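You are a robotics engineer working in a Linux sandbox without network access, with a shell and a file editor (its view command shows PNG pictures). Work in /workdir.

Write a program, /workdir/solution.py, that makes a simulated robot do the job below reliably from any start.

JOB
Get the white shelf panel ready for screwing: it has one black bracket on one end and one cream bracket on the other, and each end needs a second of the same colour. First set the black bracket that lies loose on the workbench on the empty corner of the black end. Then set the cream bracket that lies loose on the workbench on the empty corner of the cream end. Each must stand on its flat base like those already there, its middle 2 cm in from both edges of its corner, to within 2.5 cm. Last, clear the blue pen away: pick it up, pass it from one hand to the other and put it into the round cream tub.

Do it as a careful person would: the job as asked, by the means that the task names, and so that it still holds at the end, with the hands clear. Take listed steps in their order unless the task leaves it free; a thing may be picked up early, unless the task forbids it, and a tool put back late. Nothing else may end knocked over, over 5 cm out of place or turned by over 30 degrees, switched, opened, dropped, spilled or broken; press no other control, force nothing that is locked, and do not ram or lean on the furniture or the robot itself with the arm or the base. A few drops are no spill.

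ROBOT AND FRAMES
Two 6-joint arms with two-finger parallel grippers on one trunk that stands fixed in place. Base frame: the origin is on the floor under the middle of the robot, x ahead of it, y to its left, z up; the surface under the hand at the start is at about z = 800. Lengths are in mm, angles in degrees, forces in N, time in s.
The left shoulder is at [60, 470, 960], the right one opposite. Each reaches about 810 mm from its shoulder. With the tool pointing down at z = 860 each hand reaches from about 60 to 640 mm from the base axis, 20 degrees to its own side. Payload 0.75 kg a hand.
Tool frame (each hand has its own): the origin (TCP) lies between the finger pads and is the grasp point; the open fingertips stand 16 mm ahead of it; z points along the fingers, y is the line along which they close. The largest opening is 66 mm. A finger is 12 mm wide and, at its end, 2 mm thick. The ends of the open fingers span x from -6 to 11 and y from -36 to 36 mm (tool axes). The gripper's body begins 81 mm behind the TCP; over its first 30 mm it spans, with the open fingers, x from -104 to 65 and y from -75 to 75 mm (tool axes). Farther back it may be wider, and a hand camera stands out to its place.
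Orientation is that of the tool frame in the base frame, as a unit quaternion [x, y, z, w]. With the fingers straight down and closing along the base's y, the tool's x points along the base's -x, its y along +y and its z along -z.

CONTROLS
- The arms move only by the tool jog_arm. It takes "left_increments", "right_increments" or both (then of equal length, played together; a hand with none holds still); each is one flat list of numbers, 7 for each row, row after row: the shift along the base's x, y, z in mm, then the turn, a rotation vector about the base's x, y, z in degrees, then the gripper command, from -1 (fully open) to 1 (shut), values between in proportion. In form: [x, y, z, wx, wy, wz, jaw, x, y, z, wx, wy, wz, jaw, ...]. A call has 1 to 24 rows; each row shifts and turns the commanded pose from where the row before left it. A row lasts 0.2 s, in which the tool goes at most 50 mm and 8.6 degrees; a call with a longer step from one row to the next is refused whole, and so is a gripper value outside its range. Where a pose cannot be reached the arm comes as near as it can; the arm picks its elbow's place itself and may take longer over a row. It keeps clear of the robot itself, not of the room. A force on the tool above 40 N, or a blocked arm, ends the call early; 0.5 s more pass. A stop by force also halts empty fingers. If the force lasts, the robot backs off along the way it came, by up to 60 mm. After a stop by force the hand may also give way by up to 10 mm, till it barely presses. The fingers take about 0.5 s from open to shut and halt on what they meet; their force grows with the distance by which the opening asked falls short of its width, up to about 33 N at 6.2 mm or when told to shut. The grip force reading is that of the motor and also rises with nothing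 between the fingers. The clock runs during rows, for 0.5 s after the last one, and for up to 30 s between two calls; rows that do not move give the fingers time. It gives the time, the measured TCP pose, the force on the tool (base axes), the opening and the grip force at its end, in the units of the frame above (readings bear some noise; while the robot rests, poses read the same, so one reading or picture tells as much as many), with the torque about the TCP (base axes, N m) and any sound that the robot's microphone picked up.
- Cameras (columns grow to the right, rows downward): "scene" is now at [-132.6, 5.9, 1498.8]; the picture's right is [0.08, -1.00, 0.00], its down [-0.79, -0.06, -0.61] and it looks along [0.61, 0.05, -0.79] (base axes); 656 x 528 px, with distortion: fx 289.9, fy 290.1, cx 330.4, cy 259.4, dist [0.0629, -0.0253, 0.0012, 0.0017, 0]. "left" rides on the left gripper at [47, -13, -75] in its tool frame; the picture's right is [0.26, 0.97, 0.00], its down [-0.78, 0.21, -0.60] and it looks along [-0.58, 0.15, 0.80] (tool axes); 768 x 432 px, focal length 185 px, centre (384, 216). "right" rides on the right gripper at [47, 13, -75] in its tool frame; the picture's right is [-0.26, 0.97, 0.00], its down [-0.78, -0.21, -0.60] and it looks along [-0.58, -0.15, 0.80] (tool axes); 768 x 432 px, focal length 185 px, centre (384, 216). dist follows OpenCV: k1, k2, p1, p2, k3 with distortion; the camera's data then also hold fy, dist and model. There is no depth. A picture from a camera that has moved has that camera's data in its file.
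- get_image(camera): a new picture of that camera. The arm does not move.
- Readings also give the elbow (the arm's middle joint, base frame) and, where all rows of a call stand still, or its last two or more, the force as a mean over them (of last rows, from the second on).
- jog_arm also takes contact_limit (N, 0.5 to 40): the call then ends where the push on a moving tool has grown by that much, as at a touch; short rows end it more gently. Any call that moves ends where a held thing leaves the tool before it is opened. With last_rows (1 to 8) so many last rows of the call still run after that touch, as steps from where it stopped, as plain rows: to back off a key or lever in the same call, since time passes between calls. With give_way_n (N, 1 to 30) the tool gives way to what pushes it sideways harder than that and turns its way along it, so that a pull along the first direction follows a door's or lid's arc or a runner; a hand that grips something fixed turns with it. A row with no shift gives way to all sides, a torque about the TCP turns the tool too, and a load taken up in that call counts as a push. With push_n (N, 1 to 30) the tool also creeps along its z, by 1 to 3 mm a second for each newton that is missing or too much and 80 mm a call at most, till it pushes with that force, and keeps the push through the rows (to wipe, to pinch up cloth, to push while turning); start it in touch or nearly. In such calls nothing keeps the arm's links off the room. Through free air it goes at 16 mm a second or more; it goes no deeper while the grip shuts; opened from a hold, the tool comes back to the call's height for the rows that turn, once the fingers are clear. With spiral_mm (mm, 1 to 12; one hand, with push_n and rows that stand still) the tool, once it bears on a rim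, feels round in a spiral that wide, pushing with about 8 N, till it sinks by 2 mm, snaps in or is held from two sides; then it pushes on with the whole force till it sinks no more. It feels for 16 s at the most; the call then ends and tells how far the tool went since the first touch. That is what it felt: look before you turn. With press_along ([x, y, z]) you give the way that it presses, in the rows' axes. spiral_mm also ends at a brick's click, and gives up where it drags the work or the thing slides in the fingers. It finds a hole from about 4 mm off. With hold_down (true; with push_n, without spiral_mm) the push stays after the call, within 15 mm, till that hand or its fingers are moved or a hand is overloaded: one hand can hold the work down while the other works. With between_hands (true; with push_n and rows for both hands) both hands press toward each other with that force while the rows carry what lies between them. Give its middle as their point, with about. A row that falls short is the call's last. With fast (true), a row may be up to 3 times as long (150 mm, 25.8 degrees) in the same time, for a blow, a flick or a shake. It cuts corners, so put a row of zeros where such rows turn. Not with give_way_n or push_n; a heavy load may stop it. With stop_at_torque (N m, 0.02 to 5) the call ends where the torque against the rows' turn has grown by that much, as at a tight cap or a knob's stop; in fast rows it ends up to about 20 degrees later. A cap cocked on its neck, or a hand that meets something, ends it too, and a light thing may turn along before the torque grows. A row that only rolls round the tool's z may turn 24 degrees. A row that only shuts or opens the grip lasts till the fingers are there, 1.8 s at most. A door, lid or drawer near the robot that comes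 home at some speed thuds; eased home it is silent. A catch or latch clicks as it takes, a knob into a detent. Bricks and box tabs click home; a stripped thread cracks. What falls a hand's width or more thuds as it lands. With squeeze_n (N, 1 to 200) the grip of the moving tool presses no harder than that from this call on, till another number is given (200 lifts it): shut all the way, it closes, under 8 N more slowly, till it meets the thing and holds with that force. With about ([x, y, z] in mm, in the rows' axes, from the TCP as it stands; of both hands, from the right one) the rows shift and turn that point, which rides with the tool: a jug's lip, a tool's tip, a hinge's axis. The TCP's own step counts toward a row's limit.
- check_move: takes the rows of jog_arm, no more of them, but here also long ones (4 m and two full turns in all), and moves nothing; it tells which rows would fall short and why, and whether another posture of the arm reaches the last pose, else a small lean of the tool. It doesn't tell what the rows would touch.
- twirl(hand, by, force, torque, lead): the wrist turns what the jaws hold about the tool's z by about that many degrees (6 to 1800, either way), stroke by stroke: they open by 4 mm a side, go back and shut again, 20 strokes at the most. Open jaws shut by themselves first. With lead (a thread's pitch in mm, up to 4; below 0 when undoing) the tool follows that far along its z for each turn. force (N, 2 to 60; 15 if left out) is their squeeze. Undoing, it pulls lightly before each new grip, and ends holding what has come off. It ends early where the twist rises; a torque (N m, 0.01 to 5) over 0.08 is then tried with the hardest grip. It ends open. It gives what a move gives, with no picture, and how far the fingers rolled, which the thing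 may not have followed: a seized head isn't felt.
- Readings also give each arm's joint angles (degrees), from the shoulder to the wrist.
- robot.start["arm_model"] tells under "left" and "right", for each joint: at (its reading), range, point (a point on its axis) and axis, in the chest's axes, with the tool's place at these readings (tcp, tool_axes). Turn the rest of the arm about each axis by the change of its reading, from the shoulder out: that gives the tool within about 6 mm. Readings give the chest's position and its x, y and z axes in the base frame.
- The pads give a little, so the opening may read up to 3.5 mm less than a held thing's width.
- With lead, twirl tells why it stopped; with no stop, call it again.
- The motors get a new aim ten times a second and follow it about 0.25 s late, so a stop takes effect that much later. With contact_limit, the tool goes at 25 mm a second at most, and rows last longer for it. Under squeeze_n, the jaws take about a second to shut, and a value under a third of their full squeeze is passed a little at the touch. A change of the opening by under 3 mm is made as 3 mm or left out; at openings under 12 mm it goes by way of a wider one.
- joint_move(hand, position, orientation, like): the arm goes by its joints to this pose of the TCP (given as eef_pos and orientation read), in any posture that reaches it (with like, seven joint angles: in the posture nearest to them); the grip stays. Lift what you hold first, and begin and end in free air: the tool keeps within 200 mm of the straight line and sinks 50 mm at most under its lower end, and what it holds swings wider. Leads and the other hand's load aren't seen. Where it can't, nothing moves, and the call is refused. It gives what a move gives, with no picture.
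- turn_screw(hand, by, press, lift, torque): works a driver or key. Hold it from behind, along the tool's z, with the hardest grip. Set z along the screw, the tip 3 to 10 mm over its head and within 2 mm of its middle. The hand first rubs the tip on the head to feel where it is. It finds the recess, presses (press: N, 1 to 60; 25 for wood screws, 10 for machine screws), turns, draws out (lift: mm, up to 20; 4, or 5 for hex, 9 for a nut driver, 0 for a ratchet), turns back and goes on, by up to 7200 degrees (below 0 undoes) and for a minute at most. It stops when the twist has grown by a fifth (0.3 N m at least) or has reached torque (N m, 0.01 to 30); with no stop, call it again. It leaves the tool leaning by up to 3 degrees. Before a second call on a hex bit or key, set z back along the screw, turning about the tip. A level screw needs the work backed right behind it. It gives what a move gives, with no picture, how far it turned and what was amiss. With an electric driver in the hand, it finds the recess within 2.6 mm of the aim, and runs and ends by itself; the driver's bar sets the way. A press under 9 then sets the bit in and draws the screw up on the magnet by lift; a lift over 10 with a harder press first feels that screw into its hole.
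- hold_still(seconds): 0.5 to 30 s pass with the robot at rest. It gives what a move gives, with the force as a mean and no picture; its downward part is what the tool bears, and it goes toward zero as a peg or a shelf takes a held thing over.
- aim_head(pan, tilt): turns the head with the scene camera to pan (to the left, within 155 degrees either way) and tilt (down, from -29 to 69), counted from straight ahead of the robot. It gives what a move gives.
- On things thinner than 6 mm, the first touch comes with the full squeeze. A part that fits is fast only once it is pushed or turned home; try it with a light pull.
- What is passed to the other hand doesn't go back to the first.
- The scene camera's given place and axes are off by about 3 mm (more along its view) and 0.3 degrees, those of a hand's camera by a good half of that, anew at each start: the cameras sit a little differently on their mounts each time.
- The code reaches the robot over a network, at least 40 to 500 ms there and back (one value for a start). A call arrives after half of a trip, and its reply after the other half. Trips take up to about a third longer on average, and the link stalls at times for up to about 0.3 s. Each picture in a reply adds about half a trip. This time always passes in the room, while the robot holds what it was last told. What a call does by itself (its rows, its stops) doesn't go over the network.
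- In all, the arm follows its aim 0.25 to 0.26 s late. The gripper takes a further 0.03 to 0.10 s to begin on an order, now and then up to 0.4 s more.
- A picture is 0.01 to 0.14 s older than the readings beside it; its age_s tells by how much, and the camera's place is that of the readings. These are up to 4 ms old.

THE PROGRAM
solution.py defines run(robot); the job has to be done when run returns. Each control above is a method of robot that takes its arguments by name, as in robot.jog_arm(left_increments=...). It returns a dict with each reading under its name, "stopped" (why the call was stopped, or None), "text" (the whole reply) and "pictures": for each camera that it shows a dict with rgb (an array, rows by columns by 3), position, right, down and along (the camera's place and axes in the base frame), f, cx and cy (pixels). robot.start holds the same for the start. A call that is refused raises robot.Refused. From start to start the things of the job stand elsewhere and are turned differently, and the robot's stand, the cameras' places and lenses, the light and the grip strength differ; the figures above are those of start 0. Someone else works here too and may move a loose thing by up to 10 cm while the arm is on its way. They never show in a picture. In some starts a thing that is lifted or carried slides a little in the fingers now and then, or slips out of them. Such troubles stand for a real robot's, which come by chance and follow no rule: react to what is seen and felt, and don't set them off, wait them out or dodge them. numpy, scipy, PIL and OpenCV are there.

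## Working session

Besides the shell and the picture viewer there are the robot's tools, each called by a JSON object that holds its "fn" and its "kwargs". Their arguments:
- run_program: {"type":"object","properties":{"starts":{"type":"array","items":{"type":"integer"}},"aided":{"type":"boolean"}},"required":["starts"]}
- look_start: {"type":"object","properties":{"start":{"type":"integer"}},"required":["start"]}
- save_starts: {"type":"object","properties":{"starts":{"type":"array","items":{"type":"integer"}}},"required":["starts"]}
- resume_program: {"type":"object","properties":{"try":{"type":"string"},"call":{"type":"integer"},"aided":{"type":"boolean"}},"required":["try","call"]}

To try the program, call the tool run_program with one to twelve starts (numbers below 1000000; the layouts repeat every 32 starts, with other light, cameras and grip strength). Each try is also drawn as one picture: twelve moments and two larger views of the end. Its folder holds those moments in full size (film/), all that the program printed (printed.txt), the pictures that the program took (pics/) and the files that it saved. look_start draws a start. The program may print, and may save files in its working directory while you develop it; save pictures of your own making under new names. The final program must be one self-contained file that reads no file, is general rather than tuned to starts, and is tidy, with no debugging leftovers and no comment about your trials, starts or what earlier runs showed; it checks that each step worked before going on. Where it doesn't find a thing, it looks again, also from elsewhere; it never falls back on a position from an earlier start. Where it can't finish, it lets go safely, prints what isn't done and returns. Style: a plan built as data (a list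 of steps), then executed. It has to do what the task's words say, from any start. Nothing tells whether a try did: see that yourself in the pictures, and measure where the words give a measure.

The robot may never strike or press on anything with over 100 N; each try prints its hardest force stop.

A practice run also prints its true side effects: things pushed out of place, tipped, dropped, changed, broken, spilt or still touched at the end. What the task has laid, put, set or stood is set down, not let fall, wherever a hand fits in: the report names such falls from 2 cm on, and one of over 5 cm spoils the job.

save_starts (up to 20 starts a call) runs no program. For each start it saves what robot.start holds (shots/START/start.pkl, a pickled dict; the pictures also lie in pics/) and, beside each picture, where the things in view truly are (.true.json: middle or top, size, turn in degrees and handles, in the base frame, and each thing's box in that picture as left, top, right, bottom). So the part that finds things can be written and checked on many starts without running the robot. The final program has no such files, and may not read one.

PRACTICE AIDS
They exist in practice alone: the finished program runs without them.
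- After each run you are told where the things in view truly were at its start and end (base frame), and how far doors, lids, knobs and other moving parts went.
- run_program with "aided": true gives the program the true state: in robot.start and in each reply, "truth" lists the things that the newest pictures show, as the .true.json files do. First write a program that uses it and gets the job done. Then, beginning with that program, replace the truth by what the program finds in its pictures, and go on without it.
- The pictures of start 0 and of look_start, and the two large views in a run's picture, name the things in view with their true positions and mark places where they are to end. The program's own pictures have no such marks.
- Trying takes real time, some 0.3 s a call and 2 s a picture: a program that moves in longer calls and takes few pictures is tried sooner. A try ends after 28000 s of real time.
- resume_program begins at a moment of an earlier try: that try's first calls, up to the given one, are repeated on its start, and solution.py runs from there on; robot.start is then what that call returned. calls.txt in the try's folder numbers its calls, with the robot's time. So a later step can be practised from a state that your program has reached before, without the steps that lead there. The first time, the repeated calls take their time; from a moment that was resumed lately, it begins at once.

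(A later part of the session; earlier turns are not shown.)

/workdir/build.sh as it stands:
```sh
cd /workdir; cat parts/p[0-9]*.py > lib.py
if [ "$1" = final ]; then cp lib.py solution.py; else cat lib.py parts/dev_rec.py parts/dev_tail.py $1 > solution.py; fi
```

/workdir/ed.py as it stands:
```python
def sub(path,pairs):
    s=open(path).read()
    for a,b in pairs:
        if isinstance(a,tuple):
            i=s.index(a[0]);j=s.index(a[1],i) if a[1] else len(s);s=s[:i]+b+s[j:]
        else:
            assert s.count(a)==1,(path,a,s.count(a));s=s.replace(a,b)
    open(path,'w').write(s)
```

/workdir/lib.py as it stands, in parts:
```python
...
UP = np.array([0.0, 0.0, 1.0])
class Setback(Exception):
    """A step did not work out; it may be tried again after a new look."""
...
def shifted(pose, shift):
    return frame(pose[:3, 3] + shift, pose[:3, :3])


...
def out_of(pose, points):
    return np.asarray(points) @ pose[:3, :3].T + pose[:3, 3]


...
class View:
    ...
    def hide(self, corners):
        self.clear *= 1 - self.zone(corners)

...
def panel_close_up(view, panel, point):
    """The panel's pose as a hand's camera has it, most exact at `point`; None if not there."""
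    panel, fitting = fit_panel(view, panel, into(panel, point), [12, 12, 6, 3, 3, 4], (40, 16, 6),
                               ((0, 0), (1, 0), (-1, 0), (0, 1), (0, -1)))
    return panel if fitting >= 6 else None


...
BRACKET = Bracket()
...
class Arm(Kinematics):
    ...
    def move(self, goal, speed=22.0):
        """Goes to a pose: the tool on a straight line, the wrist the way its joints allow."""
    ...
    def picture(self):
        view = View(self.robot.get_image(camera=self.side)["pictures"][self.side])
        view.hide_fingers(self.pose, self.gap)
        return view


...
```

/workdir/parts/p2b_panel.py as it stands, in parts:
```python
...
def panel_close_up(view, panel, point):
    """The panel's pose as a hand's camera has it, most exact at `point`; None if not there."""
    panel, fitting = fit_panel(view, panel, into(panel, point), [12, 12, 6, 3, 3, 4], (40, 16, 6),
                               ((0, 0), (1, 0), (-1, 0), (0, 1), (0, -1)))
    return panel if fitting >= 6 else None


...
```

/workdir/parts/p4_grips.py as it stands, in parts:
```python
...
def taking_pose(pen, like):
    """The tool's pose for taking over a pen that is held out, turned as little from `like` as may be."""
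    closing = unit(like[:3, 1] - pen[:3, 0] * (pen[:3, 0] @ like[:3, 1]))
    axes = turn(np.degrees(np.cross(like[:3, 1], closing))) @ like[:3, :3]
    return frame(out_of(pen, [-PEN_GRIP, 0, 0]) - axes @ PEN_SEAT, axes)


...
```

```bash
cd /workdir && cat parts/p5_job.py
```

```text
# ---------------------------------------------------------------- the job

class Job:
    """What is known of the bench, and the actions that the plan is made of.

    An action raises Setback where it did not work, and does nothing where it is not needed,
    so that a step can always be begun anew.
    """

    HEAD_AIMS = ((0, 50), (12, 46), (-12, 54))
    VANTAGES = ((380, 330), (380, 80), (520, 200))
    HANDOVER = np.array([385.0, 0.0, 1000.0])

    def __init__(self, robot):
        self.robot = robot
        self.arms = [Arm(robot, "left"), Arm(robot, "right")]
        self.head_aims = itertools.cycle(self.HEAD_AIMS)
        self.scene = self.panel = self.corners = self.clutter = self.tub = None
        self.setting = self.setter = self.missed_axis = None
        self.done = set()
        self.marks = {}
        self.last_seen = {}
        self.pen_owner = None

    # ---- looking

    def turn_head(self):
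        pan, tilt = next(self.head_aims)
        self.robot.aim_head(pan=pan, tilt=tilt)

    def overview(self):
        return View(self.robot.get_image(camera="scene")["pictures"]["scene"])

    def hand_views(self):
        """What the free hands see from above the bench, one picture after another."""
        for (x, y), arm in itertools.product(self.VANTAGES, self.arms):
            if all(other.parked for other in self.arms) and not arm.load:
                point = np.array([x, y * np.sign(arm.shoulder[1]), 1050])
                arm.travel(frame(point, tool_axes(arm.heading_to(point), 10)))
                view = arm.picture()
                arm.withdraw()
                yield view

    def seek(self, finder, what):
        for view in itertools.chain([self.scene], self.hand_views()):
            found = finder(view)
            if found is not None:
                return found
        raise Setback(f"{what} was not found")

    def panel_in(self, view):
        """The panel's pose in a view, with its ends the same way round as before."""
        panel = find_panel(view)
        if panel is not None and self.panel is not None and panel[:3, 0] @ self.panel[:3, 0] < 0:
            panel = panel @ frame(axes=turn_z(180))
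        return panel

    def corners_in(self, view):
        panel = self.panel if view is self.scene else self.panel_in(view)
        return None if panel is None else find_corners(view, panel)

    def survey(self):
        """Clears the view and takes stock of the bench."""
        for arm in sorted(self.arms, key=lambda arm: bool(arm.load)):
            arm.withdraw()
        self.scene = self.overview()
        self.panel = self.seek(self.panel_in, "the panel")
        self.corners = self.corners or self.seek(self.corners_in, "a bracket on each end")
        self.tub = None
        if all(arm.parked for arm in self.arms):
            self.clutter = Clutter(self.scene, self.panel)
        if not any(arm.load for arm in self.arms):
            self.check_nothing_undone()

    def look_at(self, arm, spot, height):
        """A hand's view of a spot from so high above it."""
        looks = [backed_off(frame(spot, tool_axes(arm.heading_to(spot), tilt)),
                            height / np.cos(np.radians(tilt))) for tilt in range(0, 46, 5)]
        arm.travel(min(looks, key=lambda look: self.clutter.round_hand(look)
                       - min(arm.ease(look), 18)))
        return arm.picture()

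    def holder(self, thing):
        return next((arm for arm in self.arms if arm.load and arm.load.thing == thing), None)

    # ---- brackets

    def standing_brackets(self, panel=None):
        """Where the brackets are that must stay put."""
        places = [corners.taken for corners in self.corners.values()]
        places += [corners.empty for colour, corners in self.corners.items() if colour in self.done]
        return out_of(self.panel if panel is None else panel, places)

    def bracket_spots(self, colour):
        """Places where the loose bracket may be, each the likeliest in a new picture."""
        if colour in self.last_seen:
            yield self.last_seen.pop(colour)
        tried = []
        for view in itertools.chain((self.overview() for _ in range(4)), self.hand_views()):
            for spot in spot_brackets(view, self.panel, colour):
                if (apart(self.standing_brackets(), spot).min() > 45
                        and all(apart(other, spot) > 18 for other in tried)
                        and min(apart(arm.shoulder, spot) for arm in self.arms) < 720):
                    tried.append(spot)
                    yield spot
                    break

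    def bracket_in(self, view, near, reach, **options):
        """The poses of a bracket and of the panel, if that is near; None for what isn't seen."""
        panel = None
        if beyond_panel(self.panel, near) < reach + 25:
            panel = panel_close_up(view, self.panel, near)
        if panel is not None:
            hide_panel_edges(view, panel)
        if panel is None or beyond_panel(self.panel, near) > 0:
            return fit_bracket(view, near, reach, **options), panel
        # On the white face few edges may show, and the panel gives the level better than they do.
        bracket = fit_bracket(view, near, reach, **{**options, "least": FAINT_SUPPORT})
        if bracket is not None:
            foot = out_of(panel, into(panel, bracket[:3, 3]) * [1, 1, 0])
            level = BRACKET.resting(foot, bracket[:3, :3])[2, 3]
            bracket[:3, 3] = view.on_level(view.project(bracket[:3, 3]), level)[0]
        return bracket, panel

    def inspect(self, arm, spot, colour):
        """A close view of the loose bracket and what bracket_in finds there; None if no such."""
        arm.open_to(50)
        for height, reach in ((175, 45), (80, 25)):
            spot = np.r_[spot[:2], surface_under(self.panel, spot) + Bracket.HALF[2]]
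            view = self.look_at(arm, spot, height)
            bracket, panel = self.bracket_in(view, spot, reach)
            if bracket is None or bracket_colour(view, bracket) != colour:
                return None
            spot = bracket[:3, 3]
            if apart(self.standing_brackets(panel), spot).min() < 35:
                return None
        return view, bracket, panel

    def find_bracket(self, colour):
        """Inspects likely places, each with the arm that could best take the bracket from it."""
        goal = out_of(self.panel, self.corners[colour].empty)
        for spot in self.bracket_spots(colour):
            arm = min(self.arms, key=lambda arm: max(apart(arm.shoulder, spot),
                                                     min(apart(arm.shoulder, goal), 690)))
            found = self.inspect(arm, spot, colour)
            if found:
                return arm, *found
            arm.withdraw()
        raise Setback(f"the {colour} bracket was not found")

    def is_on_corner(self, colour, bracket, panel):
        return (bracket is not None and panel is not None and stands(bracket)
                and apart(into(panel, bracket[:3, 3]), self.corners[colour].empty) < 11)

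    def choose_grip(self, colour, arm, view, bracket):
        """Where on the panel the bracket goes, the axis to close along, the grip and the end axes.

        A bracket that must be stood up or change hands goes by way of the panel's middle.
        """
        corner = self.corners[colour].empty
        places = [corner] * int(stands(bracket)) + [np.zeros(3)]
        inward = self.panel[:3, :3] @ unit(-np.sign(corner))
        on_bench = beyond_panel(self.panel, bracket[:3, 3]) > 0
        options = []
        for (rank, place), axis in itertools.product(enumerate(places), (0, 1)):
            extra = (100 * rank + 20 * on_bench * crowding(view, bracket, axis)
                     + 12 * (axis == self.missed_axis))
            moves = bracket_moves(arm, bracket, axis, out_of(self.panel, place), inward,
                                  self.clutter)
            options += [(cost + extra, (place, axis, *move)) for cost, move in moves]
        return cheapest(options, f"the {colour} bracket")

    def pick_bracket(self, colour):
        if self.holder(f"{colour} bracket"):
            return
        arm, view, bracket, panel = self.find_bracket(colour)
        self.setter = arm
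        if self.is_on_corner(colour, bracket, panel):
            self.last_seen[colour] = bracket[:3, 3]
            return
        place, axis, grip, axes = self.choose_grip(colour, arm, view, bracket)
        hold = np.linalg.inv(bracket) @ grip
        self.setting = BRACKET.resting(place, self.panel[:3, :3].T @ axes)

        arm.open_to(42 if stands(bracket) else 54)
        arm.move(backed_off(grip, 85))
        for distance in (35, 0):
            arm.move(backed_off(bracket @ hold, distance), speed=8)
            bracket = self.bracket_again(arm, bracket)
            if bracket is None:
                raise Setback(f"the {colour} bracket is not where it was")
        if (np.abs(into(bracket @ hold, arm.pose[:3, 3])) > [3.5, 7, 3.5]).any():
            arm.move(bracket @ hold)
        held = np.linalg.inv(hold)
        held[[0, 2], 3] = into(arm.pose, bracket[:3, 3])[[0, 2]]
        self.missed_axis = axis
        arm.grip(f"{colour} bracket", held, 2 * Bracket.HALF)
        self.missed_axis = None

    def bracket_again(self, arm, bracket):
        """The pose of a bracket in a new picture; None unless it lies much as it did."""
        found, _ = self.bracket_in(arm.picture(), bracket[:3, 3], 14, rests=[bracket[:3, :3]],
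                                   least=FAINT_SUPPORT)
        if found is None:
            return None
        if stands(found) and found[:3, 0] @ bracket[:3, 0] < 0:
            found = found @ frame(axes=turn_z(180))
        return found if abs(step_between(bracket, found)[5]) < 15 else None

    def carry(self, arm, goal):
        """Takes a bracket to above a pose, no higher than the things on the way make it need."""
        start, end = (arm.pose @ arm.load.pose)[:3, 3], (goal @ arm.load.pose)[:3, 3]
        route = np.concatenate([circle(point * [1, 1, 0], 35)[::4]
                                for point in np.linspace(start, end, 20)])
        route = route[apart(route, start) > 45]
        level = PANEL_Z + 20
        if len(route) and apart(route[:, None], self.standing_brackets()).min() < 25:
            level += 2 * Bracket.HALF[2]
        while len(route) and self.clutter.at(route + (level - 10) * UP) > 1:
            level += 20
        for pose, middle in ((arm.pose, start), (goal, end)):
            arm.move(shifted(pose, (level + Bracket.HALF[2] - middle[2]) * UP), speed=12)

    def set_bracket(self, colour):
        arm = self.holder(f"{colour} bracket")
        if not arm:
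            return
        place = self.setting[:3, 3]
        release = self.panel @ self.setting @ np.linalg.inv(arm.load.pose)
        # From a little aside, the fingers do not hide the corner.
        self.carry(arm, release @ frame([-32, 0, 0]))
        panel = self.panel
        if place[:2].any():
            view = arm.picture()
            view.hide(out_of(arm.pose @ arm.load.pose, 1.25 * BRACKET.points))
            panel = panel_close_up(view, self.panel, out_of(self.panel, place))
            if panel is None:
                raise Setback("the panel is not where it was")
        release = shifted(release, out_of(panel, place) - out_of(self.panel, place))
        arm.move(shifted(release, 22 * UP), speed=12)
        arm.touch_down(release, doubt=12)
        self.last_seen[colour] = (arm.pose @ arm.load.pose)[:3, 3]
        self.release_bracket(arm)

    def release_bracket(self, arm):
        """Opens the hand; where the bracket clings to a finger, shuts and opens it once more."""
        bracket, opening = arm.pose @ arm.load.pose, arm.gap + 16
        arm.open_to(opening)
        for _ in range(3):
            found = self.bracket_again(arm, bracket)
            if found is None or abs(into(arm.pose, found[:3, 3])[1]) < 5:
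                break
            arm.open_to(0)
            arm.open_to(opening)
        arm.move(backed_off(arm.pose, 40), speed=8)

    def check_bracket(self, colour):
        """Looks at the bracket that was just set down, close by and then in the overview."""
        arm, corner = self.setter, self.corners[colour].empty
        arm.open_to(50)
        arm.move(arm.pose @ frame([-15, 0, -15]))
        bracket, panel = self.bracket_in(arm.picture(), self.last_seen[colour], 20, favour=1.4)
        measured = bracket is not None and panel is not None
        if bracket is not None and not stands(bracket):
            raise Setback(f"the {colour} bracket does not stand on its base")
        if measured and not self.is_on_corner(colour, bracket, panel):
            raise Setback(f"the {colour} bracket is not on its corner yet")
        arm.withdraw()
        (strength,), (mark,) = corner_marks(self.overview(), self.panel, [corner])
        if strength > LEAST_MARK:
            self.marks[colour] = mark
        elif not measured:
            raise Setback(f"the {colour} bracket does not show on its corner")
        self.last_seen[colour] = out_of(self.panel, corner)

    def check_nothing_undone(self):
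        for colour in self.done & set(self.marks):
            (strength,), (mark,) = corner_marks(self.scene, self.panel,
                                                [self.corners[colour].empty])
            if strength < LEAST_MARK / 2 or apart(mark, self.marks[colour]) > 12:
                self.done.remove(colour)
                raise Setback(f"the {colour} bracket has moved off its corner")

    # ---- the pen

    def pick_pen(self):
        if self.holder("pen") or self.pen_owner and self.sees_pen_in_tub():
            return
        self.locate_tub()
        pen = self.seek(lambda view: spot_pen(view, self.tub), "the pen")
        pen[2, 3] = surface_under(self.panel, pen[:3, 3]) + PEN_RADIUS
        arm = self.pen_owner or self.choose_giver(pen[:3, 3])
        arm.open_to(60)
        pen = fit_pen([self.look_at(arm, pen[:3, 3], 180)], pen, [15, 15, 0, 0, 0, 8])
        options = pen_grips(arm, pen, not self.pen_owner, self.clutter, self.panel)
        pen, grip = cheapest(options, "the pen")
        hold = np.linalg.inv(pen) @ grip

        arm.open_to(40)
        arm.travel(backed_off(frame(out_of(pen, [20, 0, 0]), grip[:3, :3]), 90))
        pen = fit_pen([arm.picture()], pen, [15, 15, 3, 0, 0, 8])
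        arm.move(backed_off(pen @ hold, 30), speed=12)
        pen = fit_pen([arm.picture()], pen, [4, 6, 0, 0, 0, 4])
        arm.open_to(32)
        arm.touch_down(pen @ hold, doubt=12)
        pen[2, 3] += arm.pose[2, 3] - (pen @ hold)[2, 3]
        pen = fit_pen([arm.picture()], pen, [4, 4, 0, 0, 0, 4])
        arm.grip("pen", np.linalg.inv(hold), [2 * PEN_RADIUS])
        arm.move(shifted(arm.pose, 40 * UP), speed=8)

    def choose_giver(self, pen):
        """The hand that picks the pen up, so that the other one can reach the tub."""
        return min(itertools.permutations(self.arms),
                   key=lambda pair: max(apart(pair[0].shoulder, pen) + 150,
                                        apart(pair[1].shoulder, self.tub)))[0]

    def pass_pen(self):
        if self.pen_owner:
            return
        giver = self.holder("pen")
        taker = next(arm for arm in self.arms if arm is not giver)
        take = frame(self.HANDOVER, tool_axes(bearing(giver.shoulder - taker.shoulder), 75))
        offered = take @ frame(PEN_SEAT, turn_y(PEN_SLANT - 90)) @ frame([PEN_GRIP, 0, 0])
        offer = offered @ np.linalg.inv(giver.load.pose)
        giver.rise_to(offer[2, 3])
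        giver.move(offer, speed=16)

        taker.open_to(48)
        taker.move(backed_off(take, 150))
        pen, pivot, free_ends = giver.pose @ giver.load.pose, [PEN_GRIP, 0, 0], (True, False)
        for stances, spread in (([(-10, -50, -115), (-10, 50, -115)], [20, 20, 20, 0, 15, 8]),
                                ([(-20, 35, -60), (-20, -35, -60)], [8, 8, 8, 0, 8, 5]),
                                ([(0, 0, -45)], [2, 5, 2, 0, 2, 2]),
                                ([(0, 0, 0)], [2, 4, 2, 0, 2, 2])):
            views = []
            for stance in stances:
                taker.move(taking_pose(pen, take) @ frame(stance), speed=12)
                views.append(taker.picture())
            pen = fit_pen(views, pen, spread, pivot, free_ends)
        miss = out_of(pen, [-PEN_GRIP, 0, 0]) - out_of(taker.pose, PEN_SEAT)
        if np.linalg.norm(miss) > 5:
            taker.move(shifted(taker.pose, miss))
        held = np.linalg.inv(taker.pose) @ pen
        slant = bearing(held[[2, 0], 0])
        taker.grip("pen", frame(held[:3, 3] * [1, 0, 1], turn_y(slant - 90)), [2 * PEN_RADIUS])
        giver.open_to(44)
        self.pen_owner = taker
        giver.withdraw()

    def locate_tub(self):
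        if self.tub is None:
            self.tub = self.seek(find_tub, "the tub")

    def look_into_tub(self):
        """The view of the tub from the hand that has or had the pen, and the tub's place in it."""
        self.locate_tub()
        arm = self.pen_owner
        looks = [frame(self.tub + TUB_HEIGHT * UP, tool_axes(arm.heading_to(self.tub), tilt))
                 @ frame([-12, 0, -155 / np.cos(np.radians(tilt))]) for tilt in range(30, 56, 5)]
        arm.travel(max(looks, key=lambda look: min(arm.ease(look), 18)))
        view = arm.picture()
        return view, self.tub_in(view, self.tub)

    @staticmethod
    def tub_in(view, near):
        tub = find_tub(view, near, level_doubt=8.0)
        if tub is None:
            raise Setback("the tub is not where it was")
        return tub

    def put_pen(self):
        arm = self.holder("pen")
        if not arm:
            return
        view, tub = self.look_into_tub()
        self.check_held_pen(arm, view)
        above, inside = cheapest(pen_insertions(arm, tub), "the tub")
        # From just short of the tub its whole rim shows, and little way is left to go wrong.
        arm.move(shifted(above, -35 * unit(above[:3, 2] * [1, 1, 0])), speed=14)
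        view = arm.picture()
        nib = out_of(above @ arm.load.pose, PEN_ENDS[1])
        self.check_held_pen(arm, view)
        miss = self.tub_in(view, tub) - tub + nib - out_of(above @ arm.load.pose, PEN_ENDS[1])
        arm.move(shifted(above, miss), speed=10)
        arm.touch_down(shifted(inside, miss), doubt=14)
        view = self.overview()
        if find_tub(view, self.tub) is None and find_tub(view) is not None:
            raise Setback("the tub was moved")
        arm.open_to(40)
        arm.move(shifted(arm.pose, 70 * UP), speed=10)

    @staticmethod
    def check_held_pen(arm, view):
        pen = fit_pen([view], arm.pose @ arm.load.pose, [4, 1.5, 2, 0, 12, 1.5],
                      [-PEN_GRIP, 0, 0], (False, True))
        arm.load = Load("pen", np.linalg.inv(arm.pose) @ pen)

    def sees_pen_in_tub(self):
        seen = shows_pen_in_tub(*self.look_into_tub())
        self.pen_owner.withdraw()
        return seen

    def check_pen(self):
        if not self.sees_pen_in_tub():
            raise Setback("the pen is not in the tub")

    # ---- giving up

    def let_go(self, arm):
        """Lays what a hand still holds on the panel and takes the hand away."""
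        if arm.load:
            goal = cheapest(resting_places(arm, self.panel, self.clutter), "the panel")
            arm.travel(shifted(goal, 50 * UP))
            arm.touch_down(goal, doubt=25)
            arm.open_to(40)
        arm.withdraw()


# ---------------------------------------------------------------- the plan

Step = namedtuple("Step", "name aim actions")

PLAN = [
    Step("black", "set the black bracket on the empty corner of the black end",
         [(Job.survey,), (Job.pick_bracket, "black"), (Job.set_bracket, "black"),
          (Job.check_bracket, "black")]),
    Step("cream", "set the cream bracket on the empty corner of the cream end",
         [(Job.survey,), (Job.pick_bracket, "cream"), (Job.set_bracket, "cream"),
          (Job.check_bracket, "cream")]),
    Step("pen", "pass the pen from one hand to the other and put it into the tub",
         [(Job.survey,), (Job.pick_pen,), (Job.pass_pen,), (Job.put_pen,), (Job.check_pen,)]),
    Step("review", "see that both brackets still stand on their corners", [(Job.survey,)]),
]
TRIES = 7


def attempt(job, actions):
    """Works through some actions; tells whether they all worked."""
    try:
        for action, *arguments in actions:
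            action(job, *arguments)
        return True
    except (Setback, job.robot.Refused) as setback:
        print(f"Setback: {setback}")
        job.turn_head()
        return False


def run(robot):
    job = Job(robot)
    job.turn_head()
    failures = Counter()
    remaining = PLAN
    while remaining and max(failures.values(), default=0) < TRIES:
        step = remaining[0]
        if attempt(job, step.actions):
            job.done.add(step.name)
        else:
            failures[step.name] += 1
        remaining = [step for step in PLAN if step.name not in job.done]
    for arm in sorted(job.arms, key=lambda arm: bool(arm.load)):
        any(attempt(job, [(Job.let_go, arm)]) for _ in range(3))
    for step in remaining:
        print(f"Not done: {step.aim}")
```

```bash
cd /workdir && sed -i 's/\[12, 12, 6, 3, 3, 4\], (40, 16, 6),/[12, 12, 6, 3, 3, 4], (30, 14, 6),/' parts/p2b_panel.py && grep -n "30, 14, 6" parts/*.py && sh build.sh && python -c "import solution" && awk 'length>100{print FILENAME": "FNR": "length}' parts/p[0-9]*.py; cat parts/dev_rec.py parts/dev_tail.py; cat odd.py
```

```text
parts/p2b_panel.py:90:    panel, fitting = fit_panel(view, panel, into(panel, point), [12, 12, 6, 3, 3, 4], (30, 14, 6),
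parts/p4_grips.py: 89: 105

import pickle, traceback
class Rec:
    """dev only: records every call"""
    def __init__(s,robot): s._r=robot; s.start=robot.start; s.Refused=robot.Refused; s.log=[('start',{},robot.start)]
    def note(s,kind,**kw): s.log.append(('note',kind,kw))
    def __getattr__(s,n):
        f=getattr(s._r,n)
        def g(**kw):
            try: r=f(**kw)
            except s.Refused as e: s.log.append((n,kw,str(e))); raise
            s.log.append((n,kw,r)); return r
        return g
    def save(s): pickle.dump(s.log,open('log.pkl','wb'))

_run=run
def run(robot):
    robot=Rec(robot)
    try: _run(robot)
    except Exception: traceback.print_exc()
    robot.save()
import pickle,glob,re,sys,numpy as np
for f in [g for a in sys.argv[1:] for g in sorted(glob.glob(f'runs/{a}/log.pkl'))]:
    log=pickle.load(open(f,'rb'));F=[]
    for i,(n,k,r) in enumerate(log):
        if isinstance(r,str): print(f[5:-8],i,n,r[:200]);continue
        if n in('jog_arm','joint_move'):
            h=k.get('hand') or list(k)[0].split('_')[0];F.append((round(np.linalg.norm(r[h+'_contact_force'])),i))
            L=[l for l in r['text'].split('\n') if l and not re.match(r'(left_|right_|time_s|chest|head|stops so|\w+ joints allow)',l)]
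            if L: print(f[5:-8],i,n,' '.join(L)[:130],np.round(r[h+'_joint angles']).astype(int))
    print(f[5:-8],'max force',sorted(F)[-3:])
```

```bash
cd /workdir && python - <<'E'
from ed import sub
sub('parts/p4_grips.py',[('''"""The tool's pose for taking over a pen that is held out, turned as little from `like` as may be."""''','''"""The tool's pose for taking over a pen that is held out, turned least from `like`."""''')])
sub('parts/p5_job.py',[('''        panel = self.panel
        if place[:2].any():
            view = arm.picture()
            view.hide(out_of(arm.pose @ arm.load.pose, 1.25 * BRACKET.points))
            panel = panel_close_up(view, self.panel, out_of(self.panel, place))
            if panel is None:
                raise Setback("the panel is not where it was")
''','''        panel = self.panel_under(arm, place) if place[:2].any() else self.panel
'''),('''    def release_bracket(self, arm):
''','''    def panel_under(self, arm, corner):
        """The panel's pose for a hand that holds a bracket near a corner, or else higher up."""
        for _ in range(3):
            view = arm.picture()
            view.hide(out_of(arm.pose @ arm.load.pose, 1.25 * BRACKET.points))
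            panel = panel_close_up(view, self.panel, out_of(self.panel, corner))
            if panel is not None:
                return panel
            arm.move(shifted(arm.pose, 25 * UP), speed=12)
        raise Setback("the panel is not where it was")

    def release_bracket(self, arm):
''')])
E
sh build.sh && python -c "import solution"
```

```text
(no output)
```

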